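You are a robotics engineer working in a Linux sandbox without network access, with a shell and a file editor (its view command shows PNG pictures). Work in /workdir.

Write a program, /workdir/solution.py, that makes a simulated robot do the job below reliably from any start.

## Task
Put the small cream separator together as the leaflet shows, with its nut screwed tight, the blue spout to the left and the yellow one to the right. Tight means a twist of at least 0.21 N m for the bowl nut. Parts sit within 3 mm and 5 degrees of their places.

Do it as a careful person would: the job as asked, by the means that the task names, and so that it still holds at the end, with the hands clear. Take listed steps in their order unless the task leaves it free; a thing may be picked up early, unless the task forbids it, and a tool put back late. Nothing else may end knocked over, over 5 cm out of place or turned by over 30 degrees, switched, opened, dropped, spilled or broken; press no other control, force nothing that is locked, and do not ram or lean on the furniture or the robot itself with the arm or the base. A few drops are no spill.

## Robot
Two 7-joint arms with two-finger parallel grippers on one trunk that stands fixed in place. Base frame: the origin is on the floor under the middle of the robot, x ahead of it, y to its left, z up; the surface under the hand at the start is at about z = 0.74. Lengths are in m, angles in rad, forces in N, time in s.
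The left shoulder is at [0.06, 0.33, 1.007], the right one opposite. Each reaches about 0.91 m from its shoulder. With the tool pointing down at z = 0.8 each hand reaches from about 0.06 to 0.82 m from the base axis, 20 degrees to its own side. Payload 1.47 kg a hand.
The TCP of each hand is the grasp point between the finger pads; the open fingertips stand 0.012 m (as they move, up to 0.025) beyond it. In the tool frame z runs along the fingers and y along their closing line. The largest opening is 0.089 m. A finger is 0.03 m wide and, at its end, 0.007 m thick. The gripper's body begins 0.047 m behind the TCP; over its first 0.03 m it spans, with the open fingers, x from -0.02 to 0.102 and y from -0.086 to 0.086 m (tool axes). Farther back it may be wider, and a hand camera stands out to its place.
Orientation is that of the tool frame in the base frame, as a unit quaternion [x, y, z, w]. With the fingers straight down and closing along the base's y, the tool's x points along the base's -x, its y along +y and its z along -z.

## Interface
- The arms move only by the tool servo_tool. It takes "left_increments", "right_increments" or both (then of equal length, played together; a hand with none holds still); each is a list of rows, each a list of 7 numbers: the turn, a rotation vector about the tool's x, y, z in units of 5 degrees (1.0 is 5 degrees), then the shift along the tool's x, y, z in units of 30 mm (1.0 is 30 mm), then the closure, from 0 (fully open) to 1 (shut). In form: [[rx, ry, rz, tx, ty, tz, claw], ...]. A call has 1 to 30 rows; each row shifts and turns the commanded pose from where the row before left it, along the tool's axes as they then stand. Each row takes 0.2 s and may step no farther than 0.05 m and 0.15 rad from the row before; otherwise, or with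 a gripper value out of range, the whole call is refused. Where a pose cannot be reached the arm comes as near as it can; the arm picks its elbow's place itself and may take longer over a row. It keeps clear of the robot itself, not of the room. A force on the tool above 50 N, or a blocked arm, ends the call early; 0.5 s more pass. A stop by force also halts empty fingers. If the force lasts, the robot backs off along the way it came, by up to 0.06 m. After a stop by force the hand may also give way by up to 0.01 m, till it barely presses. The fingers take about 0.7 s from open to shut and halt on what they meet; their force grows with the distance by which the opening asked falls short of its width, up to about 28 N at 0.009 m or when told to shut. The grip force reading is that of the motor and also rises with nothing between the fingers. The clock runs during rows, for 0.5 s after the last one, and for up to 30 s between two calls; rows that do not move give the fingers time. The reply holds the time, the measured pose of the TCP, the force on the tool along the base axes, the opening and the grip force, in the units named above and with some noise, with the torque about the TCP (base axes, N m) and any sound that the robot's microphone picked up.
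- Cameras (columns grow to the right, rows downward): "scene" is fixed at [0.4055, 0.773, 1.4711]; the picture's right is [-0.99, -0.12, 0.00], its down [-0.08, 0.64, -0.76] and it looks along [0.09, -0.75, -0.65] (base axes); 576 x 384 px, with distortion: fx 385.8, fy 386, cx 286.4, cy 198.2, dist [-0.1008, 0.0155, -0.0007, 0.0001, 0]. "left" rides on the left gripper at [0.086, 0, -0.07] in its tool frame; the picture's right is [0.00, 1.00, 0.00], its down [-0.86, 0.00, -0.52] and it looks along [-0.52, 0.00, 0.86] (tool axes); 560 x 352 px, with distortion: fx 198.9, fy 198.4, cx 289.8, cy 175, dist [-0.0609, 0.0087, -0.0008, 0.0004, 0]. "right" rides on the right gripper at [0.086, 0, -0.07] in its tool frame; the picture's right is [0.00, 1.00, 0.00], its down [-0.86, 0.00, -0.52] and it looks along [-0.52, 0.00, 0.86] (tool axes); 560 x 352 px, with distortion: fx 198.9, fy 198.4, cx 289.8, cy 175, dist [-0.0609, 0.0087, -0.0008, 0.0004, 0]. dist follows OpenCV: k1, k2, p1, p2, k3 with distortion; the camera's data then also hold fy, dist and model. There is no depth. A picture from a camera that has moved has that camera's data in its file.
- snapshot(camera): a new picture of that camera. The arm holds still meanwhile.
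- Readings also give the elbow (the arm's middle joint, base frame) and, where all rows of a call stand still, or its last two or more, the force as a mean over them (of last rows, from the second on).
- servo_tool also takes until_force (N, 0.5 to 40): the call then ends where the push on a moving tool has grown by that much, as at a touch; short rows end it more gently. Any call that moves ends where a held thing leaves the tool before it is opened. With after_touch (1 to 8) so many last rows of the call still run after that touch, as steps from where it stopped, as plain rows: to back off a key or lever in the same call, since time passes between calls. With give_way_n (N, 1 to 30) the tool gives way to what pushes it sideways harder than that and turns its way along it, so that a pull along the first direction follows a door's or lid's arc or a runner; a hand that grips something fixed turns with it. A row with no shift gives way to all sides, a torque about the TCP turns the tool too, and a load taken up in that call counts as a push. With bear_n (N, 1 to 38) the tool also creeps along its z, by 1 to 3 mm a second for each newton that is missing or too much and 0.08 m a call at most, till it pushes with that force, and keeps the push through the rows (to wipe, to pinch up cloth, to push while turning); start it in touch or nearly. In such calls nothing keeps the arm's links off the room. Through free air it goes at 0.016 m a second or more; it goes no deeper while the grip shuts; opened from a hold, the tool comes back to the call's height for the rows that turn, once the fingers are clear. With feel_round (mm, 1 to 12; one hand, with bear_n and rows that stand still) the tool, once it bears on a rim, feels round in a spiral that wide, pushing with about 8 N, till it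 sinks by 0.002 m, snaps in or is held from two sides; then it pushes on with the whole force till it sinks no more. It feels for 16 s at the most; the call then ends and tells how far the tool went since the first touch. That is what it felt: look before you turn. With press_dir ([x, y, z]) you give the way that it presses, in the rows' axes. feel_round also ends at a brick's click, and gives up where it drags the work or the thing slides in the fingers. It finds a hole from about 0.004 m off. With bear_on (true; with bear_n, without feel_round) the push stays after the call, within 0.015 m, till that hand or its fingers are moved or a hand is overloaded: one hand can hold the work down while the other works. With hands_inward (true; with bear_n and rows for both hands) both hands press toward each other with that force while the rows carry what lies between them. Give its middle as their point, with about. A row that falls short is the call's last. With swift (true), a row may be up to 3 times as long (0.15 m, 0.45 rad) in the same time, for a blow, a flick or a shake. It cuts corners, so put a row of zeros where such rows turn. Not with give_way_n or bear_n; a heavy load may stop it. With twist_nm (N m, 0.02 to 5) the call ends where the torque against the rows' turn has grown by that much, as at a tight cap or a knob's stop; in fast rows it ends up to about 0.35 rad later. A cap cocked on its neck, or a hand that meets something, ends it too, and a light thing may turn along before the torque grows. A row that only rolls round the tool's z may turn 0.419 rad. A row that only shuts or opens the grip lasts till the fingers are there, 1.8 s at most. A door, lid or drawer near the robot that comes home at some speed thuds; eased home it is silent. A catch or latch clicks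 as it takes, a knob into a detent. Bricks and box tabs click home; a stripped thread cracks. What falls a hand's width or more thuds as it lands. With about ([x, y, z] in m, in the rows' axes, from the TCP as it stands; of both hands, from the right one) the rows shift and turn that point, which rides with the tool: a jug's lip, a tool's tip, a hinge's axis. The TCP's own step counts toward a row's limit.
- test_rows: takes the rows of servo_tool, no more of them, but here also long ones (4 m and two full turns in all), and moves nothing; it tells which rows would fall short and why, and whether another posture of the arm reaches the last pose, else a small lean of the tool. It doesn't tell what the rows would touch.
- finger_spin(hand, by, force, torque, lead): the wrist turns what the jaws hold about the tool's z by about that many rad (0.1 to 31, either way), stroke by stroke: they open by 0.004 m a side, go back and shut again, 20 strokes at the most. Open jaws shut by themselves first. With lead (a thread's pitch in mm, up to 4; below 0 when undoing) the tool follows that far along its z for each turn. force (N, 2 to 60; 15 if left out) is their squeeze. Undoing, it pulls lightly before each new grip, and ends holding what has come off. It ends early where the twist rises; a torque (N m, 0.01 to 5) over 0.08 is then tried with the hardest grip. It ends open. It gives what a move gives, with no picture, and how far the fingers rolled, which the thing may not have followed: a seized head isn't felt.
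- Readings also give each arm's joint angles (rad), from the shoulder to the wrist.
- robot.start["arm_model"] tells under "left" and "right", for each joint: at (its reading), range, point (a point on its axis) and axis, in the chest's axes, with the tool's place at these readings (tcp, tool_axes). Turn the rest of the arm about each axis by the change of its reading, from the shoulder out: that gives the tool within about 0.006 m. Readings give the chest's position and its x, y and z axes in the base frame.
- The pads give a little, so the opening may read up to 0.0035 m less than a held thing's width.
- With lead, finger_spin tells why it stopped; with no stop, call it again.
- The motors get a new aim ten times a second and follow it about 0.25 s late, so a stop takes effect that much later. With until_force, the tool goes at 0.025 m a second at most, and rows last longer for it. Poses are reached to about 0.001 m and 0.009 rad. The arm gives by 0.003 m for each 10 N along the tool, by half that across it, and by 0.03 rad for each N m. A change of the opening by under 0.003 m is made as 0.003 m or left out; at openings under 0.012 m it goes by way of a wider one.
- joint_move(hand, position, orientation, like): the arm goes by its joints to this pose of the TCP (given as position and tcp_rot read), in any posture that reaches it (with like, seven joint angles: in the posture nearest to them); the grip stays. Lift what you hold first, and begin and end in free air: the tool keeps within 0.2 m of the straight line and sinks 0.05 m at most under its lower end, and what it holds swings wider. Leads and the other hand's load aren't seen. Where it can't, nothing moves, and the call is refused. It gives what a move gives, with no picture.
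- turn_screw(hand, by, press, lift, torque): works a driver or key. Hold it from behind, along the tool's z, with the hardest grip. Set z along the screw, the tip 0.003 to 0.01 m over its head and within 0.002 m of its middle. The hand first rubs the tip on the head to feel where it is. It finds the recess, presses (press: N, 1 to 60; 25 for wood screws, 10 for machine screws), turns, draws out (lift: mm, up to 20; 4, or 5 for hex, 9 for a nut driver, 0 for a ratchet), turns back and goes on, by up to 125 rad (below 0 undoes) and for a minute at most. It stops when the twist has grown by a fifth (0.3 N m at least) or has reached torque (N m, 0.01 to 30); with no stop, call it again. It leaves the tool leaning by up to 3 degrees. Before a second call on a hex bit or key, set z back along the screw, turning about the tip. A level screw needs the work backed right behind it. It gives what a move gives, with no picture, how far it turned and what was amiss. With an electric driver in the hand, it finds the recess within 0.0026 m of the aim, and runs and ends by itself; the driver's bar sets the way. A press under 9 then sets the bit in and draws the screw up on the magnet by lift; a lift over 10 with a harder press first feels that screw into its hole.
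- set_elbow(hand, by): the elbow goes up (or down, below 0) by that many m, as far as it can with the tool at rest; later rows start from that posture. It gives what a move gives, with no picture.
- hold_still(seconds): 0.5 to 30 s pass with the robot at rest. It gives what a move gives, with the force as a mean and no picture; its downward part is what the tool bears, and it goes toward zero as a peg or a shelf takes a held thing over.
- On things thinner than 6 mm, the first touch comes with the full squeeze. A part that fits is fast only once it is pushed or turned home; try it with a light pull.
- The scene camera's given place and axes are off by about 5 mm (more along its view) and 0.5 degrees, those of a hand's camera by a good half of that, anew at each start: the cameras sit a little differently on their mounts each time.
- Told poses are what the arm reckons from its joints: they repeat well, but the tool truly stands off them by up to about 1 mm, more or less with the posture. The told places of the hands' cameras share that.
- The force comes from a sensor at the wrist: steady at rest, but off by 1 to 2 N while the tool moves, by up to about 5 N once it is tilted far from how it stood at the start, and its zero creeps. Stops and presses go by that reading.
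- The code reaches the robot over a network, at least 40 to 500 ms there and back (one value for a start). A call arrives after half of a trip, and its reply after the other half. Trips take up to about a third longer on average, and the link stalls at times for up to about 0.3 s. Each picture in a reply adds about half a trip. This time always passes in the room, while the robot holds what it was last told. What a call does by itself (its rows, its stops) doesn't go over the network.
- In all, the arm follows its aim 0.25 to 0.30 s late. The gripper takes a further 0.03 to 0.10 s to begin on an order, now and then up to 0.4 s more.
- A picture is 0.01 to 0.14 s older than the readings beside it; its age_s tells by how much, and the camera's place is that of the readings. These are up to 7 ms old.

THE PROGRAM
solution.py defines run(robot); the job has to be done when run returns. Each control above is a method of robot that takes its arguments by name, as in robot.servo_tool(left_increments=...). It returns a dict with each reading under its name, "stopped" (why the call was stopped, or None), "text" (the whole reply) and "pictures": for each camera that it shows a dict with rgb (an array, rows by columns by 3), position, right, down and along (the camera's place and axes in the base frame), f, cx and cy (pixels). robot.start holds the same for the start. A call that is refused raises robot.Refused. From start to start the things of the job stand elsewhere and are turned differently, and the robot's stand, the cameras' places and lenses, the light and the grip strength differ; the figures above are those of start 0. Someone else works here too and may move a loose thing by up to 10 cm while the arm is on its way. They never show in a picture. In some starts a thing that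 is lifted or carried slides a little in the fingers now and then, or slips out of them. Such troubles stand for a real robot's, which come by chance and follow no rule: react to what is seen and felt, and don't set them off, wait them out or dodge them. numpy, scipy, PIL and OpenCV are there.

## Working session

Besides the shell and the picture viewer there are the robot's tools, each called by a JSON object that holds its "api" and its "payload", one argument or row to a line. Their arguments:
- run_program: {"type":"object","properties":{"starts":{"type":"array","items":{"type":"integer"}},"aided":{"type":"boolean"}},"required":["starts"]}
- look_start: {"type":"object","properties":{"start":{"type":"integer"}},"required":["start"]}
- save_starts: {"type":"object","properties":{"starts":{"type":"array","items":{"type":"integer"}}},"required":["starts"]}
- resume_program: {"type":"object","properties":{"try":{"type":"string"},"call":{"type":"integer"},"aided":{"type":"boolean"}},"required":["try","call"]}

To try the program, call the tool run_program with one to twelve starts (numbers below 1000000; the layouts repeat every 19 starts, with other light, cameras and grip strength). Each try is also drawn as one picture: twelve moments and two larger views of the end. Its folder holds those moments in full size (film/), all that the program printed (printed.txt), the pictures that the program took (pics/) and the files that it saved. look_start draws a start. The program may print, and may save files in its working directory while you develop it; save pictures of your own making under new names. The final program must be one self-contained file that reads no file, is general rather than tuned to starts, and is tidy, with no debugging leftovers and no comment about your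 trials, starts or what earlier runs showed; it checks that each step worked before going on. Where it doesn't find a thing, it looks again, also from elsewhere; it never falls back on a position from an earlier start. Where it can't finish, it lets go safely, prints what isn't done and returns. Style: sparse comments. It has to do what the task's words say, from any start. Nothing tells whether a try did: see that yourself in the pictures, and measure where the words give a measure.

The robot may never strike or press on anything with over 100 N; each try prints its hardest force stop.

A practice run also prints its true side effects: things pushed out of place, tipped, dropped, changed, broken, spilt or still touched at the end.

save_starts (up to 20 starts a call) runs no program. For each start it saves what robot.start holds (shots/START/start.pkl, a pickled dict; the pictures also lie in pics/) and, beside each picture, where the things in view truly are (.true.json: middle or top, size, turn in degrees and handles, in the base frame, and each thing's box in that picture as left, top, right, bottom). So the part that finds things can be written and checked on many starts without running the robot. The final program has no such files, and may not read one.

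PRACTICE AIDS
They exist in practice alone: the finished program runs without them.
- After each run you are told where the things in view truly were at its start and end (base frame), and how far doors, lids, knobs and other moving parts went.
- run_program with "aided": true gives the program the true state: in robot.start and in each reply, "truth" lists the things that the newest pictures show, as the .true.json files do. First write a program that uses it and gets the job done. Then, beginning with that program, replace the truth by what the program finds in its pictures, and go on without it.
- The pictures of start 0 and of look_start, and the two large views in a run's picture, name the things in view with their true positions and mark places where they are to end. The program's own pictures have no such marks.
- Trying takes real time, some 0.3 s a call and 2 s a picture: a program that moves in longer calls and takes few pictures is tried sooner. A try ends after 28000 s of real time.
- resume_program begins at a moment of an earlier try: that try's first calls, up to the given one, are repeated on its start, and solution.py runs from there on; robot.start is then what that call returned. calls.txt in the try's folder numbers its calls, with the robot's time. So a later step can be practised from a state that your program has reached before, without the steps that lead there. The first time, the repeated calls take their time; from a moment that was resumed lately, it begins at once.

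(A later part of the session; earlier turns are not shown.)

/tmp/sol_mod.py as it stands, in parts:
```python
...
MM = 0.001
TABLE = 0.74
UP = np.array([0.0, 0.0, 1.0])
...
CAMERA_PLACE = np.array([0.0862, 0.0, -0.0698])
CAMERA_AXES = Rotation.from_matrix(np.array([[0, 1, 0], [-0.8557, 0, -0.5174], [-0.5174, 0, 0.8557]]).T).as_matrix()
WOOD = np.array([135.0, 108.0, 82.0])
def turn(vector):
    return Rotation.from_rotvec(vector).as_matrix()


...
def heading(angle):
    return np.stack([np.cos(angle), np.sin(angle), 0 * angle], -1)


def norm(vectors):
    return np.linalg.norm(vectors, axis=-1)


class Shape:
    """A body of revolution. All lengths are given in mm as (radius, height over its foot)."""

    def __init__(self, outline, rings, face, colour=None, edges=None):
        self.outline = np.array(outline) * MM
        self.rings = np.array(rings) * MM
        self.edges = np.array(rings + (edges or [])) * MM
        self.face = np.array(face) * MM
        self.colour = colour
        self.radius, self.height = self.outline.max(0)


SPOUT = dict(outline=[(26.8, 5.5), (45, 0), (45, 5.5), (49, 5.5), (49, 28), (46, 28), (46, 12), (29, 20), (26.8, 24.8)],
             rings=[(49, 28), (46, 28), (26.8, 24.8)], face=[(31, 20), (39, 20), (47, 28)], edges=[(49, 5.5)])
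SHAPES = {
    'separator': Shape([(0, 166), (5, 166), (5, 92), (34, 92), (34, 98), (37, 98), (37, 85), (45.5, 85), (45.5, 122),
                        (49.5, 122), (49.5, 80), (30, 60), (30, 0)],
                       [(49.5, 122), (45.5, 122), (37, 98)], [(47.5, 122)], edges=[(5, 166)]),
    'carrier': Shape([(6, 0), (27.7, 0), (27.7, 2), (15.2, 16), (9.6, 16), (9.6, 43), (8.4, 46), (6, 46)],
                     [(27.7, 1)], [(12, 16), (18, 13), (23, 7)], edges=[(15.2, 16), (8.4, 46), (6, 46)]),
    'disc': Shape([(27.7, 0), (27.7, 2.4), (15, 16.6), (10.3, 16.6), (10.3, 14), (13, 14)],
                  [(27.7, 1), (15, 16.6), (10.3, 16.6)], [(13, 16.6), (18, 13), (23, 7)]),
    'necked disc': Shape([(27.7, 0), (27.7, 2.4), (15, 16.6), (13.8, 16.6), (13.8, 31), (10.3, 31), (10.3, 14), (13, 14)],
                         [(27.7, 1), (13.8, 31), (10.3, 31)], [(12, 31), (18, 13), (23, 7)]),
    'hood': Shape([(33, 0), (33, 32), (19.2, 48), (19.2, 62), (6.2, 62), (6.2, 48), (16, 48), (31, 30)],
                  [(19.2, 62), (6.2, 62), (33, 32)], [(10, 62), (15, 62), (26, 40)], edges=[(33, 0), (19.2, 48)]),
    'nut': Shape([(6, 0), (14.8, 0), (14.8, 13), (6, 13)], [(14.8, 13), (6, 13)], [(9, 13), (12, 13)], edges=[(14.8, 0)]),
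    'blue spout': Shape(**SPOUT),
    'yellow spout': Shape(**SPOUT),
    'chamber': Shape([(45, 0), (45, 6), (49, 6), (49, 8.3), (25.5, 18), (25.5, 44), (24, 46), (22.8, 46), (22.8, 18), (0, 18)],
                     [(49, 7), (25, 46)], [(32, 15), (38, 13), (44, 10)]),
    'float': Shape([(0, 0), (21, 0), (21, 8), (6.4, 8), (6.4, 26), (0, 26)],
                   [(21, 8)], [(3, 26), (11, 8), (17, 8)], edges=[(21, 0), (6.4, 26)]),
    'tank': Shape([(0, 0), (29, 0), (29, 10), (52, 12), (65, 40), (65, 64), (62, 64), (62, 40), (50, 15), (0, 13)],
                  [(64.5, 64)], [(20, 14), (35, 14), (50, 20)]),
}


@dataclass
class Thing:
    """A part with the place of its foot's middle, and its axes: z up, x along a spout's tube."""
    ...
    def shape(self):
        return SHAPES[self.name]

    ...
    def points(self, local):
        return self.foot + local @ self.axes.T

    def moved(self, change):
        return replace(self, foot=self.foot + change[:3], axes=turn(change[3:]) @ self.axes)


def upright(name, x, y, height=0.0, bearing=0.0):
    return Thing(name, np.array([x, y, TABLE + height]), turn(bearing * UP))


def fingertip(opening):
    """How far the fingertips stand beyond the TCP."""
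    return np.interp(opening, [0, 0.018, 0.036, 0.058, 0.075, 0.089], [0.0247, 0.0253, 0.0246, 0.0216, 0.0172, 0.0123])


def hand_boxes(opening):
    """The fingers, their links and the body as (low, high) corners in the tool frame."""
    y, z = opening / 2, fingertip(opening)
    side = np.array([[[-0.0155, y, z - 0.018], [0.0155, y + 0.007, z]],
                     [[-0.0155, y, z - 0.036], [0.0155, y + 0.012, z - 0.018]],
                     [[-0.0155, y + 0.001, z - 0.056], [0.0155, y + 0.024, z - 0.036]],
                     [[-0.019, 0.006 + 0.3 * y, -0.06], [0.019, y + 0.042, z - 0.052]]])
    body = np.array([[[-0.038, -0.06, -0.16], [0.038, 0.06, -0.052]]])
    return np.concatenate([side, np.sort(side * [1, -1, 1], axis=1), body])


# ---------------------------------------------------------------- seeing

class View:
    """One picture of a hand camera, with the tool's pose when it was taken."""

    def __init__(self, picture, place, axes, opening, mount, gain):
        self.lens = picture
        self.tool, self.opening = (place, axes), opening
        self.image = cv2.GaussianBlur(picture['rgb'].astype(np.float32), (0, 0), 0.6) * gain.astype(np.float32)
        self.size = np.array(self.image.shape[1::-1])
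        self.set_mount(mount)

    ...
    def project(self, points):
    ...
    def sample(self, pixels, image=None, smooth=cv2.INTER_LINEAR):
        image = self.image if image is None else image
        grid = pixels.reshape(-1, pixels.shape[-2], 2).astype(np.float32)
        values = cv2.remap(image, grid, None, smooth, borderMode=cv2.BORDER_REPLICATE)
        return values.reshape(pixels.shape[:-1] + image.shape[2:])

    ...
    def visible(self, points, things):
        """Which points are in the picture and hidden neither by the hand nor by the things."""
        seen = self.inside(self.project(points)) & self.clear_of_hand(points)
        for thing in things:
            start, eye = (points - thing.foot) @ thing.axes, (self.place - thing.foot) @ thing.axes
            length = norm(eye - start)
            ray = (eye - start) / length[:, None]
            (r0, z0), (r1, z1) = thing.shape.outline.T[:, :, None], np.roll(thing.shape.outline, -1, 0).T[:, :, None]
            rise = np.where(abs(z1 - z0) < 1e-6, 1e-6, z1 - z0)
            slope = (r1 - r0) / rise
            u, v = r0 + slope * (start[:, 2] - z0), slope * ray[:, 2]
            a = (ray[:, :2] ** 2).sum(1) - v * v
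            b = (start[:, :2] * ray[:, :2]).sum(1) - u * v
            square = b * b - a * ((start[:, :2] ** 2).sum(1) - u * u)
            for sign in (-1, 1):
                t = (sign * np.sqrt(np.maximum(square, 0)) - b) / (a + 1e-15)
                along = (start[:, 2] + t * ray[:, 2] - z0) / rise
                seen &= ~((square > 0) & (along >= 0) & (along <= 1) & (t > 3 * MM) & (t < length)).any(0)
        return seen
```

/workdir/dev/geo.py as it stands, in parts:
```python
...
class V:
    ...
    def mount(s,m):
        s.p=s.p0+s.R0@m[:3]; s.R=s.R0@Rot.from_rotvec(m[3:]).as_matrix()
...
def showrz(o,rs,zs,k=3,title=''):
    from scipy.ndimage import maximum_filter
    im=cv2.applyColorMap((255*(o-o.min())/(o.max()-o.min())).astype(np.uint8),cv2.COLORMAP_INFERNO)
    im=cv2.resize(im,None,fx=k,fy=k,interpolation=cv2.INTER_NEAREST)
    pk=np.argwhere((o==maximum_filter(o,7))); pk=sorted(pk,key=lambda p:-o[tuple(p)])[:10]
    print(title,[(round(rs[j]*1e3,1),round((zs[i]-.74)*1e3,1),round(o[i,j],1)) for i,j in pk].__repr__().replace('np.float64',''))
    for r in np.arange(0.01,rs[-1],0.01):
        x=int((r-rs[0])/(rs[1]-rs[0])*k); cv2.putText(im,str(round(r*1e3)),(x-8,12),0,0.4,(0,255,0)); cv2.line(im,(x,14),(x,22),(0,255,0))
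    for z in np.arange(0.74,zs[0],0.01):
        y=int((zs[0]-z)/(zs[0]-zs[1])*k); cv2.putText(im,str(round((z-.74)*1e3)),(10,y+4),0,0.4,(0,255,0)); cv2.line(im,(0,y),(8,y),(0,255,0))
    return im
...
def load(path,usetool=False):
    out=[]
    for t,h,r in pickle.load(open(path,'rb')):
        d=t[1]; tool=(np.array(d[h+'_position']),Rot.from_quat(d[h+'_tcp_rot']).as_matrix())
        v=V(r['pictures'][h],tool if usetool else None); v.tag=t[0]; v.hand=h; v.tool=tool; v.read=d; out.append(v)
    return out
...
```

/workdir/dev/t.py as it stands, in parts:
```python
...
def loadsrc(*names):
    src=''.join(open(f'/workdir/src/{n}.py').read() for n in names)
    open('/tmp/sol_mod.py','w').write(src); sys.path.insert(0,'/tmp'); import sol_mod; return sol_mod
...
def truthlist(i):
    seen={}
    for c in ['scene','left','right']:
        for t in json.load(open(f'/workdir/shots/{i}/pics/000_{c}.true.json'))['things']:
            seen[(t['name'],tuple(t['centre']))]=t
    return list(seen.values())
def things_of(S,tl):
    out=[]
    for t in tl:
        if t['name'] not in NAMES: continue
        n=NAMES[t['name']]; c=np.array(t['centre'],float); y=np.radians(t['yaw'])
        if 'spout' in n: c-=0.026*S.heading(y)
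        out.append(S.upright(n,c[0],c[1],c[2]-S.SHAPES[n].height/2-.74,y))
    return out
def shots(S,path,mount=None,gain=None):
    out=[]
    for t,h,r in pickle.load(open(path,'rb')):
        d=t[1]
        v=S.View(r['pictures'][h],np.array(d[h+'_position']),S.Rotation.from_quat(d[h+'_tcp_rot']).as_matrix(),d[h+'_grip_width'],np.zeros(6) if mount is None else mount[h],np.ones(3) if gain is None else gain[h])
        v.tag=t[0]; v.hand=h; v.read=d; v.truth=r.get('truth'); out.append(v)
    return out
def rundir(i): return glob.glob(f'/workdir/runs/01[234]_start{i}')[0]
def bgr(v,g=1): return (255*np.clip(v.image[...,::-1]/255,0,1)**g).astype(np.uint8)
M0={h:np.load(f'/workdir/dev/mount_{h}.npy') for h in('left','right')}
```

View /workdir/v/claw.png

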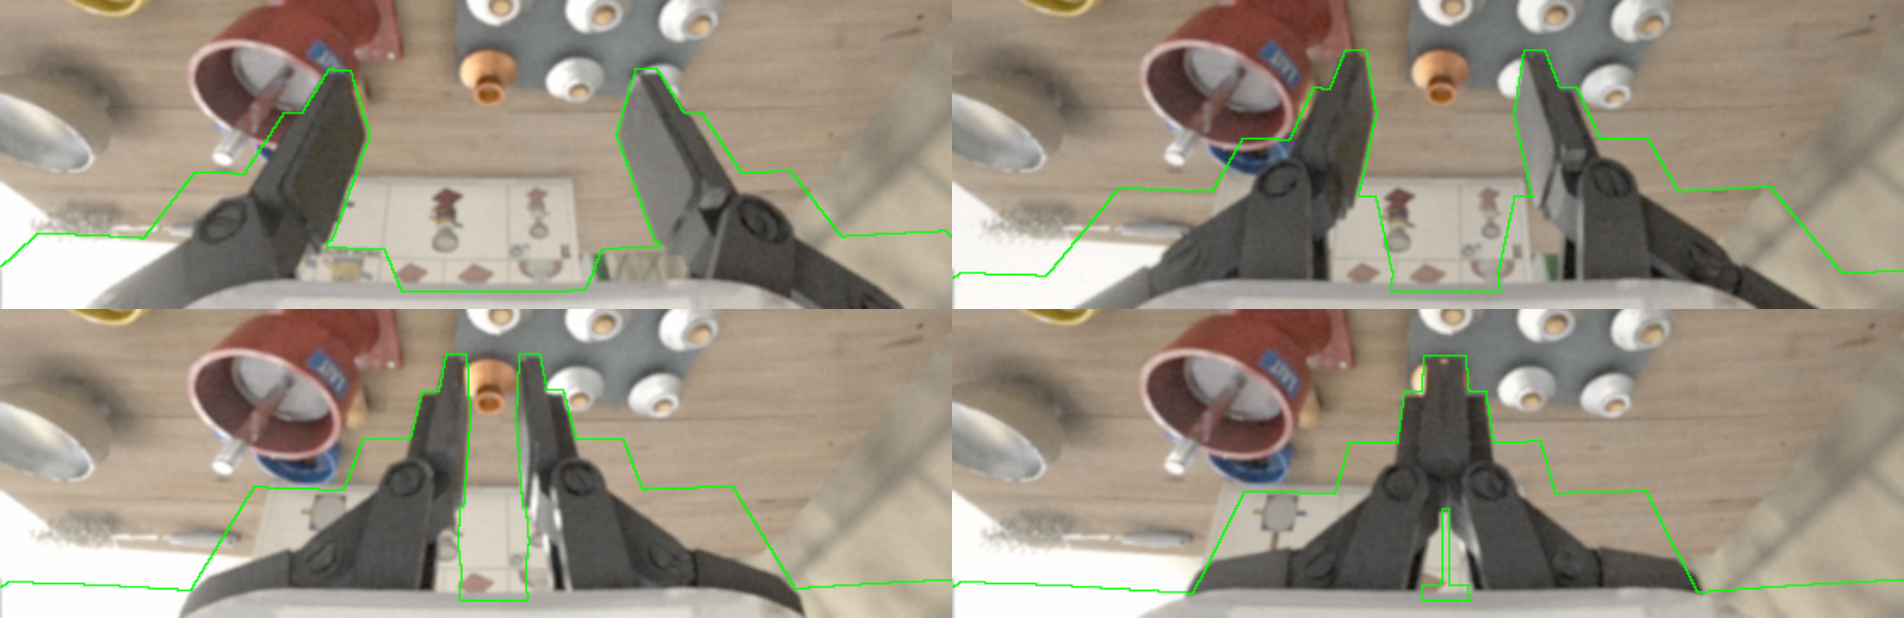

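```bash
cd /workdir; python - <<'E'
s=open('src/a.py').read()
a=s.index("    side = np.array([[[-0.0155"); b=s.index("    return np.concatenate([side")
s=s[:a]+'''    side = np.array([[[-0.0155, y, z - 0.018], [0.0155, y + 0.007, z]],
                     [[-0.0155, y, z - 0.041], [0.0155, y + 0.012, z - 0.018]],
                     [[-0.0155, y, z - 0.054], [0.0155, y + 0.019, z - 0.041]],
                     [[-0.018, 0.8 * y, -0.06], [0.018, y + 0.028, z - 0.054]],
                     [[-0.018, 0.5 * y, -0.08], [0.018, y + 0.042, z - 0.063]]])
    body = np.array([[[-0.038, -0.06, -0.16], [0.038, 0.06, -0.050]]])
'''+s[b:]
open('src/a.py','w').write(s)
E
cat > /tmp/a.py <<'E'
import sys; sys.path.insert(0,'dev')
from t import *
S=loadsrc('a')
st={}
for i in range(19):
    vs=shots(S,rundir(i)+'/shots.pkl'); th=things_of(S,truthlist(i))
    sx=[t for t in truthlist(i) if 'crank' in t['name']]
    o=[]
    for v in vs:
        if i in(11,15) and v.hand=='left': continue
        wood=np.median(v.image[40:220,150:420].reshape(-1,3),0); o.append(wood.round())
        a=np.linspace(0,6.28,40)
        for t in th:
            P=np.concatenate([t.points(r*S.heading(a)+z*S.UP) for r,z in t.shape.face])
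            if S.norm(t.foot[:2]-v.place[:2])>.3: continue
            ok=v.visible(P,th)
            if ok.sum()<20: continue
            c=np.log(v.sample(v.project(P[ok]))/wood+.03)
            f=np.c_[c[:,0]-c[:,1],c[:,2]-c[:,1],c.mean(1)]
            st.setdefault(t.name,[]).append(f)
        c=np.log(v.image[40:220:5,150:420:5].reshape(-1,3)/wood+.03); st.setdefault('all',[]).append(np.c_[c[:,0]-c[:,1],c[:,2]-c[:,1],c.mean(1)])
    print(i,*o,[t['centre'] for t in sx])
for n,l in st.items():
    f=np.concatenate(l); m=np.array([np.median(x,0) for x in l]); print(n,len(l),'pix',np.percentile(f,[10,50,90],axis=0).T.round(2).tolist(),'med rng',m.min(0).round(2),m.max(0).round(2))
E
python /tmp/a.py
```

```text
0 [125. 105.  84.] [121.  98.  80.] [98. 82. 65.] [97. 79. 63.] [[0.615, 0.05, 0.771]]
1 [123. 100.  80.] [134. 107.  85.] [158. 129. 102.] [150. 120.  94.] [[0.565, 0.0, 0.771]]
2 [116.  94.  75.] [134. 105.  83.] [125. 103.  82.] [138. 112.  87.] []
3 [124. 107.  88.] [127. 106.  87.] [149. 127.  96.] [145. 120.  89.] []
4 [114.  91.  69.] [117.  91.  68.] [135. 111.  83.] [133. 104.  76.] [[0.615, 0.0, 0.771]]
5 [103.  82.  60.] [112.  88.  65.] [131. 108.  83.] [127. 102.  76.] []
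6 [108.  93.  75.] [116.  98.  77.] [136. 114.  93.] [127. 103.  81.] []
7 [148. 125. 103.] [146. 118. 101.] [146. 124. 103.] [122. 100.  83.] [[0.515, 0.0, 0.771]]
8 [139. 109.  85.] [131.  99.  77.] [141. 117.  94.] [134. 109.  85.] []
9 [148. 132. 114.] [156. 136. 116.] [178. 157. 137.] [167. 145. 124.] []
10 [134. 113.  92.] [138. 112.  92.] [156. 130. 104.] [161. 132. 106.] [[0.615, 0.05, 0.771]]
11 [127. 104.  86.] [129. 102.  82.] []
12 [133. 115.  94.] [149. 126. 102.] [140. 123. 100.] [142. 124.  98.] []
13 [123. 100.  80.] [90. 70. 57.] [110.  96.  79.] [115.  96.  79.] []
14 [101.  88.  75.] [105.  88.  75.] [121. 103.  85.] [119.  98.  81.] [[0.565, 0.1, 0.771]]
15 [115.  94.  73.] [109.  87.  66.] []
16 [105.  84.  69.] [105.  81.  66.] [119.  98.  81.] [119.  96.  78.] []
17 [119. 107.  90.] [120. 105.  87.] [128. 111.  90.] [134. 114.  91.] []
18 [129. 116.  99.] [145. 125. 107.] [132. 111.  92.] [143. 119.  96.] []
disc 177 pix [[-0.2, -0.15, -0.09], [0.09, 0.16, 0.21], [-0.05, 0.35, 0.75]] med rng [-0.21  0.04 -0.03] [-0.04  0.22  0.73]
necked disc 41 pix [[0.15, 0.33, 0.41], [-0.46, -0.31, -0.13], [-0.63, -0.24, 0.16]] med rng [ 0.23 -0.42 -0.5 ] [ 0.37 -0.19  0.09]
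hood 26 pix [[-0.22, -0.15, -0.09], [0.1, 0.17, 0.25], [-0.16, 0.43, 0.82]] med rng [-0.24  0.12  0.05] [-0.1   0.3   0.87]
all 72 pix [[-0.18, -0.01, 0.04], [-0.06, -0.0, 0.19], [-0.36, 0.03, 0.22]] med rng [-0.04 -0.04  0.01] [0.01 0.02 0.03]
blue spout 48 pix [[-0.92, -0.65, -0.28], [0.44, 0.7, 0.82], [-1.12, -0.52, 0.06]] med rng [-0.78  0.62 -0.75] [-0.52  0.76 -0.3 ]
float 29 pix [[-0.78, -0.64, -0.46], [-0.36, -0.27, -0.15], [-0.16, 0.06, 0.21]] med rng [-0.78 -0.36 -0.16] [-0.5  -0.17  0.21]
nut 27 pix [[-0.05, 0.06, 0.13], [-0.61, -0.49, -0.25], [-0.48, 0.11, 0.51]] med rng [-0.11 -0.6  -0.54] [ 0.13 -0.09  0.54]
yellow spout 43 pix [[-0.01, 0.08, 0.15], [-1.6, -0.95, -0.38], [-0.83, -0.2, 0.26]] med rng [-0.05 -1.15 -0.6 ] [ 0.12 -0.42  0.21]
chamber 31 pix [[-0.17, -0.14, -0.12], [0.11, 0.14, 0.17], [0.53, 0.69, 0.78]] med rng [-0.19  0.13  0.5 ] [-0.12  0.19  0.82]
tank 35 pix [[-0.22, -0.17, -0.13], [0.16, 0.21, 0.27], [0.25, 0.59, 0.79]] med rng [-0.23  0.14  0.39] [-0.12  0.27  0.77]
carrier 34 pix [[-0.18, -0.14, -0.05], [0.06, 0.16, 0.21], [-0.91, -0.66, -0.32]] med rng [-0.17  0.07 -0.82] [-0.05  0.21 -0.49]
```

```bash
cd /workdir; python - <<'E'
s=open('src/a.py').read()
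a=s.index("class Shape:"); b=s.index("@dataclass")
s=s[:a]+'''class Shape:
    """A body of revolution, given in mm as (radius, height over its foot).

    rings: the circles it is spotted by; edges: further circles for fitting; face: circles that show its colour.
    """

    def __init__(self, colour, outline, rings, face, edges=()):
        self.colour, self.spread = np.array(COLOURS[colour])
        self.outline, self.rings, self.face = np.array(outline) * MM, np.array(rings) * MM, np.array(face) * MM
        self.edges = np.array([*rings, *edges]) * MM
        self.radius, self.height = self.outline.max(0)


# Mean and spread of log(R/G), log(B/G) and log brightness, all taken against the table's wood.
COLOURS = {
    'wood': [(0, 0, 0), (0.05, 0.07, 0.35)],
    'red': [(0.65, 0.12, -0.6), (0.25, 0.15, 0.6)],
    'grey': [(-0.14, 0.15, -0.66), (0.08, 0.09, 0.3)],
    'steel': [(-0.16, 0.18, 0.4), (0.08, 0.09, 0.55)],
    'copper': [(0.3, -0.3, -0.1), (0.14, 0.17, 0.6)],
    'brass': [(0.03, -0.45, 0.1), (0.12, 0.25, 0.7)],
    'blue': [(-0.65, 0.68, -0.4), (0.32, 0.24, 0.7)],
    'yellow': [(0.06, -1.0, -0.1), (0.13, 0.5, 0.7)],
    'white': [(-0.15, 0.15, 0.7), (0.07, 0.08, 0.3)],
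    'green': [(-0.64, -0.27, 0.0), (0.2, 0.16, 0.5)],
}
SPOUT = dict(outline=[(26.8, 5.5), (45, 0), (45, 5.5), (49, 5.5), (49, 28), (46, 28), (46, 12), (29, 20), (26.8, 24.8)],
             rings=[(49, 28), (46, 28), (26.8, 24.8)], face=[(31, 20), (39, 20), (47, 28)], edges=[(49, 5.5)])
SHAPES = {
    'separator': Shape('red', [(0, 166), (5, 166), (5, 92), (34, 92), (34, 98), (37, 98), (37, 85), (45.5, 85),
                               (45.5, 122), (49.5, 122), (49.5, 80), (30, 60), (30, 0)],
                       rings=[(49.5, 122), (45.5, 122), (37, 98)], face=[(47.5, 122), (45.5, 116)], edges=[(5, 166)]),
    'carrier': Shape('grey', [(6, 0), (27.7, 0), (27.7, 2), (15.2, 16), (9.6, 16), (9.6, 43), (8.4, 46), (6, 46)],
                     rings=[(27.7, 1)], face=[(12, 16), (18, 13), (23, 7)], edges=[(15.2, 16), (8.4, 46), (6, 46)]),
    'disc': Shape('steel', [(27.7, 0), (27.7, 2.4), (15, 16.6), (10.3, 16.6), (10.3, 14), (13, 14)],
                  rings=[(27.7, 1), (15, 16.6), (10.3, 16.6)], face=[(13, 16.6), (18, 13), (23, 7)]),
    'necked disc': Shape('copper', [(27.7, 0), (27.7, 2.4), (15, 16.6), (13.8, 16.6), (13.8, 31), (10.3, 31), (10.3, 14)],
                         rings=[(27.7, 1), (13.8, 31), (10.3, 31)], face=[(12, 31), (18, 13), (23, 7)]),
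    'hood': Shape('steel', [(33, 0), (33, 32), (19.2, 48), (19.2, 62), (6.2, 62), (6.2, 48), (16, 48), (31, 30)],
                  rings=[(19.2, 62), (6.2, 62), (33, 32)], face=[(10, 62), (15, 62), (26, 40)],
                  edges=[(33, 0), (19.2, 48)]),
    'nut': Shape('brass', [(6, 0), (14.8, 0), (14.8, 13), (6, 13)],
                 rings=[(14.8, 13), (6, 13)], face=[(9, 13), (12, 13)], edges=[(14.8, 0)]),
    'blue spout': Shape('blue', **SPOUT),
    'yellow spout': Shape('yellow', **SPOUT),
    'chamber': Shape('white', [(45, 0), (45, 6), (49, 6), (49, 8.3), (25.5, 18), (25.5, 44), (24, 46), (22.8, 46),
                               (22.8, 18), (0, 18)], rings=[(49, 7), (25, 46)], face=[(32, 15), (38, 13), (44, 10)]),
    'float': Shape('green', [(0, 0), (21, 0), (21, 8), (6.4, 8), (6.4, 26), (0, 26)],
                   rings=[(21, 8)], face=[(3, 26), (11, 8), (17, 8)], edges=[(21, 0), (6.4, 26)]),
    'tank': Shape('steel', [(0, 0), (29, 0), (29, 10), (52, 12), (65, 40), (65, 64), (62, 64), (62, 40), (50, 15), (0, 13)],
                  rings=[(64.5, 64)], face=[(20, 14), (35, 14), (50, 20)]),
}


'''+s[b:]
s=s[:s.index("# ---------------------------------------------------------------- seeing")]
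open('src/a.py','w').write(s)
E
cat > src/b.py <<'E'
# ---------------------------------------------------------------- seeing

def tones(rgb):
    log = np.log(np.maximum(rgb, 0) / WOOD.astype(np.float32) + 0.03)
    return np.stack([log[..., 0] - log[..., 1], log[..., 2] - log[..., 1], log.mean(-1)], -1)


def likeness(tone, colour, spread):
    return np.exp(-0.5 * (((tone - colour) / spread) ** 2).sum(-1) / 1.5).astype(np.float32)


def edge_field(image):
    """Per pixel, the doubled angle of the colour gradient, as a vector whose length saturates at 1."""
    gx, gy = cv2.Sobel(image, cv2.CV_32F, 1, 0) / 8, cv2.Sobel(image, cv2.CV_32F, 0, 1) / 8
    xx, yy, xy = (gx * gx).sum(-1), (gy * gy).sum(-1), (gx * gy).sum(-1)
    return np.dstack([xx - yy, 2 * xy]) / (xx + yy + 60)[..., None]


def circles(rings, count):
    """Points on the (radius, height) circles, and the tangents there."""
    angle = np.linspace(0, 2 * np.pi, count, endpoint=False)
    points = rings[:, :1, None] * heading(angle) + rings[:, 1:, None] * UP
    return points.reshape(-1, 3), np.tile(heading(angle + np.pi / 2), (len(rings), 1))


class View:
    """One picture of a hand camera, with the tool's pose when it was taken."""

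    def __init__(self, picture, place, axes, opening, mount):
        self.lens, self.tool, self.opening = picture, (place, axes), opening
        self.image = cv2.GaussianBlur(picture['rgb'].astype(np.float32), (0, 0), 0.6)
        self.size = np.array(self.image.shape[1::-1])
        self.set_mount(mount)
        self.balance()
        self.tone, self.field = tones(self.image), edge_field(self.image)

    def set_mount(self, mount):
        place, axes = self.tool
        self.place = place + axes @ (CAMERA_PLACE + CAMERA_AXES @ mount[:3])
        self.axes = axes @ CAMERA_AXES @ turn(mount[3:])

    def balance(self):
        """Scale the colours so that the table's wood looks the same in every picture."""
        points = np.mgrid[0.4:0.76:0.012, -0.5:0.55:0.012, TABLE:1].reshape(3, -1).T
        points = points[self.visible(points, [])]
        if len(points) > 50:
            rgb = self.sample(self.project(points))
            wooden = likeness(tones(rgb), 0, np.array([0.08, 0.1, 0.5])) > 0.4
            if wooden.sum() > 50:
                self.image *= (WOOD / np.median(rgb[wooden], 0)).astype(np.float32)

    def project(self, points):
        seen = (points - self.place) @ self.axes
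        depth = np.maximum(seen[..., 2], 0.01)
        x, y = np.clip(seen[..., 0] / depth, -2, 2), np.clip(seen[..., 1] / depth, -2, 2)
        k1, k2, p1, p2, k3 = self.lens['dist']
        r2 = x * x + y * y
        scale = 1 + r2 * (k1 + r2 * (k2 + r2 * k3))
        return np.stack([self.lens['f'] * (x * scale + 2 * p1 * x * y + p2 * (r2 + 2 * x * x)) + self.lens['cx'],
                         self.lens['fy'] * (y * scale + p1 * (r2 + 2 * y * y) + 2 * p2 * x * y) + self.lens['cy']], -1)

    def sample(self, pixels, image=None, smooth=cv2.INTER_LINEAR):
        image = self.image if image is None else image
        if not pixels.size:
            return np.zeros(pixels.shape[:-1] + image.shape[2:], np.float32)
        grid = pixels.reshape(-1, pixels.shape[-2], 2).astype(np.float32)
        values = cv2.remap(image, grid, None, smooth, borderMode=cv2.BORDER_REPLICATE)
        return values.reshape(pixels.shape[:-1] + image.shape[2:])

    def visible(self, points, things, margin=MM):
        """Which points are in the picture and hidden neither by the hand nor by the things."""
        pixels = self.project(points)
        seen = ((pixels > 3) & (pixels < self.size - 4)).all(-1)
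        place, axes = self.tool
        eye = (self.place - place) @ axes
        rate = 1 / ((points - place) @ axes - eye + 1e-12)
        for low, high in hand_boxes(self.opening):
            a, b = (low - margin - eye) * rate, (high + margin - eye) * rate
            enter, leave = np.minimum(a, b).max(-1), np.maximum(a, b).min(-1)
            seen &= (enter > leave) | (enter > 1) | (leave < 0)
        for thing in things:
            seen[seen] = ~thing.hides(points[seen], self.place)
        return seen

    def contour(self, thing, others, count=48):
        """The thing's circles as far as they are in sight, in its own frame."""
        points, tangents = circles(thing.shape.edges, count)
        seen = self.visible(thing.points(points), [thing, *others])
        return points[seen], tangents[seen]

    def across(self, thing, points, tangents):
        """Pixels of the thing's points, and the unit normals of its contour there."""
        pixels = self.project(thing.points(points))
        step = self.project(thing.points(points + 1e-4 * tangents)) - pixels
        return pixels, step[:, ::-1] * [1, -1] / (norm(step)[:, None] + 1e-12)

    def edge_match(self, thing, points, tangents):
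        pixels, normal = self.across(thing, points, tangents)
        nx, ny = normal.T
        return (self.sample(pixels, self.field) * np.c_[nx * nx - ny * ny, 2 * nx * ny]).sum(-1)

    def colour_match(self, shape, points):
        return likeness(self.sample(self.project(points), self.tone), shape.colour, shape.spread)

    def nearest_edges(self, pixels, normal, reach):
        """The edge that lies nearest along each normal, and whether there is one."""
        offsets = np.arange(-reach - 1, reach + 1.01, 0.5)
        line = pixels[:, None] + offsets[:, None] * normal[:, None]
        profile = sum(self.sample(line + k * normal[:, None, ::-1] * [1, -1], smooth=cv2.INTER_CUBIC) for k in (-1, 0, 1))
        slope = norm(profile[:, 2:] - profile[:, :-2]) / 3
        before, here, after = slope[:, :-2], slope[:, 1:-1], slope[:, 2:]
        merit = (here >= before) * (here > after) * (here > 4) * np.sqrt(here) * np.exp(-(offsets[2:-2] / reach) ** 2)
        best = np.arange(len(pixels)), merit.argmax(1)
        fraction = 0.25 * (before - after)[best] / ((before - 2 * here + after)[best] - 1e-9)
        return pixels + (offsets[2:-2][best[1]] + np.clip(fraction, -0.5, 0.5))[:, None] * normal, merit[best] > 0

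    def spot(self, name, height, centre, half, count):
        """The likeliest places of an upright part near centre, found by sliding its circles over level planes."""
        shape, step = SHAPES[name], 1.5 * MM
        size = int((half + shape.radius) / step)
        grid = np.dstack([*np.mgrid[-size:size + 1, -size:size + 1][::-1] * step, np.zeros((2 * size + 1,) * 2)])
        grid += [*centre[:2], TABLE + height]
        span = int(shape.radius / step) + 2
        dy, dx = np.mgrid[-span:span + 1, -span:span + 1]
        double, distance = 2 * np.arctan2(dy, dx), np.hypot(dx, dy)

        def slide(plane, radius, weight=1):
            ring = np.exp(-(distance - radius / step) ** 2)
            return cv2.filter2D(plane, -1, (ring * weight / ring.sum()).astype(np.float32))

        edges, colour = 0, 0
        for radius, z in shape.rings:
            field = edge_field(self.sample(self.project(grid + z * UP)))
            edges += slide(field[..., 0], radius, np.cos(double)) + slide(field[..., 1], radius, np.sin(double))
        for radius, z in shape.face:
            colour += slide(self.colour_match(shape, grid + z * UP), radius)
        score = edges / len(shape.rings) * (0.25 + colour / len(shape.face))
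        peaks = np.argwhere((score == cv2.dilate(score, np.ones((15, 15)))) & (score > 0.08))
        peaks = peaks[np.argsort(-score[tuple(peaks.T)])[:count]]
        return [upright(name, *grid[i, j, :2], height) for i, j in peaks]


def rate(thing, views, others=()):
    """How well the pictures show the thing there: near 0 for nothing, towards 1 for a clear sight."""
    edges, colours = [], []
    face = thing.points(circles(thing.shape.face, 24)[0])
    for view in views:
        edges.append(view.edge_match(thing, *view.contour(thing, others)))
        colours.append(view.colour_match(thing.shape, face[view.visible(face, [thing, *others])]))
    edges, colours = np.concatenate(edges), np.concatenate(colours)
    return edges.sum() / (len(edges) + 12) * (0.2 + 0.8 * colours.sum() / (len(colours) + 6))


def fit(things, freedom, views, others=(), mount=None, reaches=(3, 2, 1.5)):
    """Move the things till their circles lie on the pictures' edges.

    freedom holds, for each thing, the directions (six numbers: shift and turn) in which it may move, each as long
    as is plausible. A given mount of the camera is corrected along with them, in place.
    """
    freedom = [np.reshape(f, (-1, 6)) for f in freedom] + [np.diag([4 * MM] * 3 + [0.007] * 3)[:0 if mount is None else 6]]
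    splits = np.cumsum([len(f) for f in freedom])

    def posed(values):
        *changes, correction = [v @ f for v, f in zip(np.split(values, splits), freedom)]
        if mount is not None:
            mount[:] = correction
            for view in views:
                view.set_mount(mount)
        return [thing.moved(change) for thing, change in zip(things, changes)]

    def misfit(values):
        now = posed(values)
        return np.concatenate([values] + [((view.project(now[k].points(points)) - target) * normal).sum(1) / 0.5
                                          for view, k, points, target, normal in pairs])

    values = np.zeros(splits[-1])
    for reach in reaches:
        now, pairs = posed(values), []
        for view in views:
            for k, thing in enumerate(now):
                points, tangents = view.contour(thing, [*now[:k], *now[k + 1:], *others])
                if len(points):
                    pixels, normal = view.across(thing, points, tangents)
                    target, found = view.nearest_edges(pixels, normal, reach)
                    pairs.append((view, k, points[found], target[found], normal[found]))
        values = least_squares(misfit, values, loss='cauchy', f_scale=max(0.7, reach / 3), max_nfev=12).x
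    return posed(values)


def shifts(x, y, z):
    return np.diag([x, y, z, 0, 0, 0])[:3] * MM
E
python - <<'E'
s=open('/workdir/src/a.py').read()
s=s.replace('''axes=turn(change[3:]) @ self.axes)
''','''axes=turn(change[3:]) @ self.axes)

    def hides(self, points, eye):
        """Which lines from the points to the eye cut one of the cones that make up the body."""
        start = (points - self.foot) @ self.axes
        ray = (eye - points) @ self.axes
        length = norm(ray)
        ray = ray / length[:, None]
        (r0, z0), (r1, z1) = self.shape.outline.T[:, :, None], np.roll(self.shape.outline, -1, 0).T[:, :, None]
        rise = np.where(abs(z1 - z0) < 1e-5, 1e-5, z1 - z0)
        slope = (r1 - r0) / rise
        u, v = r0 + slope * (start[:, 2] - z0), slope * ray[:, 2]
        a = (ray[:, :2] ** 2).sum(1) - v * v
        b = (start[:, :2] * ray[:, :2]).sum(1) - u * v
        square = b * b - a * ((start[:, :2] ** 2).sum(1) - u * u)
        t = (np.array([-1, 1])[:, None, None] * np.sqrt(np.maximum(square, 0)) - b) / (a + 1e-15)
        along = (start[:, 2] + t * ray[:, 2] - z0) / rise
        return ((square > 0) & (along >= 0) & (along <= 1) & (t > 3 * MM) & (t < length)).any((0, 1))
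''')
open('/workdir/src/a.py','w').write(s)
s=open('/workdir/dev/t.py').read()
s=s.replace(",np.ones(3) if gain is None else gain[h])",")")
s+='''
def sep_truth(i):
    p=json.load(open('/workdir/dev/sep.json')); return np.array(p[i])
def startviews(S,i,mount=None):
    st=pickle.load(open(f'/workdir/shots/{i}/start.pkl','rb')); out=[]
    for h in('left','right'):
        v=S.View(st['pictures'][h],np.array(st[h+'_position']),S.Rotation.from_quat(st[h+'_tcp_rot']).as_matrix(),st[h+'_grip_width'],np.zeros(6)); v.hand=h; out.append(v)
    return out
'''
open('/workdir/dev/t.py','w').write(s)
E
cat > /tmp/a.py <<'E'
import sys; sys.path.insert(0,'dev')
from t import *
S=loadsrc('a','b')
out=[]
for i in range(38):
    vs=startviews(S,i); t0=time.time(); c=[]
    for v in vs:
        for t in v.spot('separator',0,np.array([.53,.05]),.25,3):
            t=S.fit([t],[S.shifts(4,4,0)],[v])[0]; c.append((round(S.rate(t,[v]),2),v.hand,t.foot[:2].round(3)))
    c.sort(key=lambda x:-x[0]); print(i,round(time.time()-t0,1),*c[:4])
E
python /tmp/a.py | sed 's/np.float64//g; s/array//g'
```

```text
0 0.6 ((0.35), 'right', ([0.53 , 0.046])) ((0.3), 'left', ([0.533, 0.047])) ((0.09), 'left', ([0.479, 0.07 ])) ((0.07), 'right', ([ 0.459, -0.014]))
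1 0.6 ((0.36), 'right', ([ 0.482, -0.001])) ((0.35), 'left', ([ 0.485, -0.   ])) ((0.14), 'right', ([ 0.445, -0.029])) ((0.12), 'left', ([0.44 , 0.034]))
2 0.7 ((0.3), 'left', ([0.624, 0.15 ])) ((0.3), 'right', ([0.637, 0.152])) ((0.1), 'left', ([0.533, 0.155])) ((0.08), 'left', ([0.537, 0.182]))
3 0.7 ((0.31), 'right', ([ 0.626, -0.001])) ((0.3), 'left', ([ 0.627, -0.002])) ((0.08), 'left', ([0.566, 0.021])) ((0.07), 'right', ([ 0.596, -0.014]))
4 0.6 ((0.43), 'right', ([ 0.529, -0.002])) ((0.35), 'left', ([ 0.531, -0.003])) ((0.08), 'left', ([0.48 , 0.024])) ((0.07), 'right', ([ 0.452, -0.048]))
5 0.5 ((0.33), 'right', ([0.574, 0.048])) ((0.25), 'left', ([0.579, 0.052])) ((0.09), 'left', ([0.506, 0.104])) ((0.07), 'right', ([ 0.437, -0.067]))
6 0.6 ((0.32), 'left', ([0.631, 0.099])) ((0.3), 'right', ([0.631, 0.098])) ((0.08), 'left', ([0.542, 0.13 ])) ((0.08), 'right', ([0.548, 0.052]))
7 0.6 ((0.43), 'right', ([ 0.427, -0.   ])) ((0.37), 'left', ([ 0.43 , -0.002])) ((0.14), 'left', ([0.401, 0.028])) ((0.1), 'right', ([ 0.396, -0.033]))
8 0.5 ((0.34), 'left', ([0.524, 0.053])) ((0.34), 'right', ([0.528, 0.048])) ((0.11), 'right', ([0.48 , 0.009])) ((0.1), 'left', ([0.478, 0.078]))
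9 0.7 ((0.39), 'right', ([0.575, 0.001])) ((0.27), 'left', ([ 0.578, -0.001])) ((0.1), 'left', ([0.554, 0.013])) ((0.08), 'left', ([0.524, 0.029]))
10 0.8 ((0.36), 'left', ([0.527, 0.047])) ((0.34), 'right', ([0.529, 0.049])) ((0.1), 'left', ([0.487, 0.081])) ((0.1), 'right', ([ 0.453, -0.092]))
11 0.8 ((0.3), 'right', ([0.627, 0.046])) ((0.26), 'left', ([0.625, 0.054])) ((0.07), 'right', ([0.547, 0.008])) ((0.06), 'left', ([0.601, 0.089]))
12 0.7 ((0.34), 'left', ([0.529, 0.1  ])) ((0.34), 'right', ([0.528, 0.095])) ((0.11), 'right', ([0.488, 0.058])) ((0.1), 'left', ([0.486, 0.112]))
13 0.7 ((0.32), 'left', ([0.577, 0.146])) ((0.32), 'right', ([0.577, 0.148])) ((0.09), 'left', ([0.522, 0.168])) ((0.07), 'right', ([0.505, 0.088]))
14 0.6 ((0.42), 'right', ([0.479, 0.097])) ((0.4), 'left', ([0.479, 0.099])) ((0.12), 'left', ([0.448, 0.145])) ((0.08), 'right', ([0.444, 0.073]))
15 0.7 ((0.25), 'left', ([ 0.63 , -0.057])) ((0.2), 'right', ([ 0.625, -0.054])) ((0.08), 'left', ([0.548, 0.082])) ((0.06), 'right', ([ 0.534, -0.082]))
16 0.7 ((0.39), 'left', ([0.531, 0.097])) ((0.34), 'right', ([0.527, 0.097])) ((0.1), 'left', ([0.485, 0.112])) ((0.09), 'right', ([0.371, 0.021]))
17 0.6 ((0.31), 'right', ([ 0.582, -0.005])) ((0.27), 'left', ([ 0.575, -0.001])) ((0.1), 'right', ([ 0.525, -0.031])) ((0.08), 'left', ([0.522, 0.043]))
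18 0.7 ((0.35), 'right', ([0.535, 0.001])) ((0.33), 'left', ([ 0.531, -0.002])) ((0.09), 'right', ([ 0.487, -0.028])) ((0.08), 'left', ([0.477, 0.035]))
19 0.7 ((0.32), 'right', ([0.519, 0.042])) ((0.3), 'left', ([0.523, 0.049])) ((0.09), 'left', ([0.476, 0.07 ])) ((0.09), 'right', ([0.472, 0.008]))
20 0.7 ((0.41), 'right', ([0.479, 0.007])) ((0.31), 'left', ([ 0.481, -0.005])) ((0.09), 'left', ([0.439, 0.025])) ((0.09), 'right', ([ 0.438, -0.027]))
21 0.7 ((0.27), 'left', ([0.624, 0.148])) ((0.22), 'right', ([0.623, 0.147])) ((0.11), 'right', ([0.543, 0.099])) ((0.07), 'left', ([0.539, 0.185]))
22 0.6 ((0.27), 'right', ([ 0.622, -0.005])) ((0.24), 'left', ([ 0.631, -0.003])) ((0.07), 'left', ([0.559, 0.053])) ((0.06), 'left', ([0.578, 0.034]))
23 0.7 ((0.37), 'right', ([0.527, 0.   ])) ((0.32), 'left', ([0.526, 0.003])) ((0.09), 'right', ([ 0.473, -0.028])) ((0.08), 'left', ([0.471, 0.034]))
24 0.5 ((0.3), 'right', ([0.576, 0.049])) ((0.29), 'left', ([0.577, 0.045])) ((0.1), 'left', ([0.531, 0.075])) ((0.08), 'right', ([ 0.432, -0.076]))
25 0.5 ((0.26), 'left', ([0.637, 0.088])) ((0.14), 'right', ([0.627, 0.095])) ((0.09), 'right', ([ 0.506, -0.047])) ((0.06), 'left', ([0.53 , 0.213]))
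26 0.6 ((0.44), 'right', ([ 0.427, -0.   ])) ((0.37), 'left', ([0.426, 0.002])) ((0.11), 'right', ([ 0.394, -0.035])) ((0.09), 'left', ([0.394, 0.032]))
27 0.5 ((0.34), 'left', ([0.528, 0.049])) ((0.34), 'right', ([0.527, 0.048])) ((0.12), 'right', ([0.482, 0.01 ])) ((0.1), 'left', ([0.48 , 0.074]))
28 0.7 ((0.36), 'left', ([ 0.575, -0.003])) ((0.33), 'right', ([ 0.575, -0.006])) ((0.13), 'left', ([0.523, 0.022])) ((0.08), 'right', ([ 0.492, -0.05 ]))
29 0.7 ((0.38), 'left', ([0.53 , 0.048])) ((0.34), 'right', ([0.532, 0.057])) ((0.11), 'left', ([0.491, 0.079])) ((0.09), 'right', ([ 0.454, -0.081]))
30 0.8 ((0.23), 'right', ([0.626, 0.048])) ((0.22), 'left', ([0.632, 0.06 ])) ((0.07), 'right', ([ 0.411, -0.021])) ((0.06), 'left', ([0.611, 0.091]))
31 0.6 ((0.35), 'right', ([0.53 , 0.096])) ((0.31), 'left', ([0.532, 0.101])) ((0.11), 'left', ([0.477, 0.124])) ((0.1), 'right', ([0.49 , 0.062]))
32 0.6 ((0.32), 'left', ([0.574, 0.15 ])) ((0.31), 'right', ([0.588, 0.154])) ((0.09), 'left', ([0.519, 0.173])) ((0.09), 'right', ([0.517, 0.095]))
33 0.6 ((0.41), 'right', ([0.481, 0.097])) ((0.4), 'left', ([0.487, 0.099])) ((0.15), 'right', ([0.45 , 0.072])) ((0.12), 'left', ([0.445, 0.117]))
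34 0.7 ((0.32), 'left', ([ 0.628, -0.047])) ((0.28), 'right', ([ 0.625, -0.054])) ((0.07), 'left', ([0.551, 0.093])) ((0.07), 'right', ([ 0.564, -0.076]))
35 0.7 ((0.34), 'right', ([0.53 , 0.101])) ((0.32), 'left', ([0.528, 0.102])) ((0.1), 'left', ([0.474, 0.127])) ((0.1), 'right', ([0.483, 0.061]))
36 0.6 ((0.33), 'left', ([0.578, 0.001])) ((0.3), 'right', ([0.584, 0.004])) ((0.09), 'left', ([0.528, 0.02 ])) ((0.08), 'right', ([ 0.502, -0.036]))
37 0.7 ((0.42), 'right', ([ 0.531, -0.002])) ((0.26), 'left', ([0.519, 0.02 ])) ((0.09), 'right', ([ 0.364, -0.194])) ((0.08), 'left', ([0.459, 0.149]))
```

```bash
cd /workdir; cat > /tmp/a.py <<'E'
import sys; sys.path.insert(0,'dev')
from t import *
S=loadsrc('a','b')
from multiprocessing import Pool
cv2.setNumThreads(1)
def job(i):
    vs=shots(S,rundir(i)+'/shots.pkl'); th=things_of(S,truthlist(i)); t0=time.time()
    if i in(11,15): vs=vs[2:]
    out=[]
    for n in S.SHAPES:
        if n=='separator': continue
        good=[];bad=[]
        for v in vs:
            for t in v.spot(n,.0275 if 'disc' in n else 0,v.place,.27,8 if n=='disc' else 3):
                t=S.fit([t],[S.shifts(3,3,0)],[v],reaches=(2,))[0]; r=S.rate(t,[v])
                d=[S.norm(t.foot[:2]-u.foot[:2]) if u.name==n else 9 for u in th]
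                (good if min(d)<.012 else bad).append((r,int(np.argmin(d))))
        best=[max([r for r,k in good if k==j]+[0]) for j,u in enumerate(th) if u.name==n]
        out.append(f"{n[:6]} {min(best):.2f}/{max([r for r,k in bad]+[0]):.2f}")
    return f"{i} {time.time()-t0:.0f}s "+' '.join(out)
with Pool(2) as p:
    for l in p.imap(job,range(19)): print(l,flush=True)
E
OMP_NUM_THREADS=1 OPENBLAS_NUM_THREADS=1 python /tmp/a.py
```

```text
0 13s carrie 0.43/0.18 disc 0.60/0.28 necked 0.62/0.25 hood 0.64/0.31 nut 0.46/0.28 blue s 0.54/0.17 yellow 0.57/0.17 chambe 0.60/0.28 float 0.34/0.10 tank 0.53/0.29
1 13s carrie 0.52/0.08 disc 0.58/0.26 necked 0.63/0.17 hood 0.50/0.27 nut 0.51/0.31 blue s 0.58/0.17 yellow 0.62/0.25 chambe 0.60/0.34 float 0.51/0.09 tank 0.55/0.28
2 13s carrie 0.44/0.11 disc 0.59/0.32 necked 0.62/0.17 hood 0.54/0.33 nut 0.71/0.26 blue s 0.59/0.17 yellow 0.58/0.16 chambe 0.65/0.31 float 0.47/0.12 tank 0.46/0.28
3 13s carrie 0.53/0.13 disc 0.64/0.26 necked 0.64/0.18 hood 0.60/0.30 nut 0.62/0.31 blue s 0.65/0.25 yellow 0.60/0.16 chambe 0.62/0.32 float 0.59/0.09 tank 0.53/0.35
4 13s carrie 0.49/0.16 disc 0.59/0.27 necked 0.60/0.23 hood 0.57/0.31 nut 0.70/0.29 blue s 0.60/0.17 yellow 0.57/0.16 chambe 0.60/0.34 float 0.56/0.08 tank 0.55/0.26
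5 13s carrie 0.42/0.18 disc 0.63/0.26 necked 0.63/0.19 hood 0.61/0.28 nut 0.64/0.32 blue s 0.58/0.16 yellow 0.54/0.16 chambe 0.66/0.29 float 0.57/0.11 tank 0.52/0.28
6 13s carrie 0.33/0.09 disc 0.59/0.31 necked 0.64/0.23 hood 0.59/0.31 nut 0.68/0.28 blue s 0.55/0.16 yellow 0.57/0.16 chambe 0.69/0.35 float 0.47/0.11 tank 0.53/0.30
7 13s carrie 0.41/0.07 disc 0.65/0.26 necked 0.61/0.19 hood 0.57/0.32 nut 0.69/0.28 blue s 0.61/0.17 yellow 0.59/0.17 chambe 0.63/0.31 float 0.54/0.09 tank 0.56/0.30
8 13s carrie 0.50/0.12 disc 0.59/0.26 necked 0.51/0.15 hood 0.43/0.27 nut 0.55/0.26 blue s 0.62/0.17 yellow 0.63/0.16 chambe 0.69/0.29 float 0.42/0.11 tank 0.51/0.28
9 10s carrie 0.41/0.11 disc 0.62/0.28 necked 0.60/0.15 hood 0.56/0.34 nut 0.39/0.31 blue s 0.64/0.16 yellow 0.61/0.16 chambe 0.63/0.38 float 0.47/0.12 tank 0.58/0.34
10 13s carrie 0.50/0.13 disc 0.63/0.31 necked 0.53/0.18 hood 0.59/0.32 nut 0.23/0.31 blue s 0.65/0.20 yellow 0.62/0.17 chambe 0.57/0.32 float 0.49/0.11 tank 0.56/0.30
11 6s carrie 0.44/0.09 disc 0.00/0.33 necked 0.00/0.22 hood 0.42/0.40 nut 0.00/0.28 blue s 0.60/0.16 yellow 0.55/0.16 chambe 0.58/0.34 float 0.00/0.09 tank 0.55/0.27
12 13s carrie 0.51/0.08 disc 0.62/0.31 necked 0.55/0.15 hood 0.51/0.29 nut 0.42/0.28 blue s 0.59/0.17 yellow 0.63/0.16 chambe 0.63/0.32 float 0.51/0.15 tank 0.54/0.28
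13 12s carrie 0.46/0.16 disc 0.62/0.27 necked 0.64/0.21 hood 0.62/0.28 nut 0.74/0.30 blue s 0.56/0.17 yellow 0.58/0.16 chambe 0.65/0.39 float 0.50/0.10 tank 0.58/0.27
14 13s carrie 0.43/0.09 disc 0.64/0.29 necked 0.66/0.20 hood 0.59/0.23 nut 0.67/0.32 blue s 0.57/0.16 yellow 0.57/0.17 chambe 0.63/0.26 float 0.52/0.07 tank 0.59/0.27
15 6s carrie 0.46/0.06 disc 0.00/0.30 necked 0.00/0.21 hood 0.58/0.27 nut 0.00/0.25 blue s 0.54/0.16 yellow 0.53/0.17 chambe 0.59/0.26 float 0.00/0.11 tank 0.50/0.25
16 14s carrie 0.44/0.15 disc 0.59/0.27 necked 0.63/0.23 hood 0.64/0.30 nut 0.55/0.31 blue s 0.52/0.15 yellow 0.50/0.29 chambe 0.57/0.22 float 0.57/0.11 tank 0.58/0.27
17 14s carrie 0.45/0.12 disc 0.63/0.30 necked 0.64/0.17 hood 0.49/0.30 nut 0.72/0.29 blue s 0.61/0.17 yellow 0.64/0.17 chambe 0.62/0.37 float 0.56/0.11 tank 0.47/0.30
18 13s carrie 0.50/0.11 disc 0.66/0.33 necked 0.63/0.15 hood 0.57/0.30 nut 0.56/0.29 blue s 0.65/0.16 yellow 0.64/0.17 chambe 0.67/0.37 float 0.52/0.10 tank 0.57/0.40
```

```bash
cd /workdir; cat > /tmp/a.py <<'E'
import sys; sys.path.insert(0,'dev')
from t import *
S=loadsrc('a','b')
vs=shots(S,'runs/010_start0/shots.pkl',M0)
print([v.tag for v in vs])
sel=[v for v in vs if v.tag in('pre milk spout','at milk spout','after milk spout','pre cream spout','at cream spout','near cream spout')]
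cv2.imwrite('v/sp.png',grid([cv2.resize(bgr(v,.6)[20:300,130:450],None,fx=2,fy=2,interpolation=cv2.INTER_CUBIC) for v in sel],3))
E
python /tmp/a.py
```

```text
['pre milk spout', 'at milk spout', 'held milk spout', 'over milk spout', 'near milk spout', 'seat milk spout', 'after milk spout', 'pre cream spout', 'at cream spout', 'held cream spout', 'over cream spout', 'near cream spout', 'seat cream spout', 'after cream spout', 'pre float chamber', 'at float chamber', 'held float chamber', 'over float chamber', 'near float chamber', 'seat float chamber', 'after float chamber', 'pre milk float', 'at milk float', 'held milk float', 'over milk float', 'near milk float', 'seat milk float', 'after milk float', 'pre milk tank', 'at milk tank', 'held milk tank', 'over milk tank', 'near milk tank', 'seat milk tank', 'after milk tank', 'end']
```

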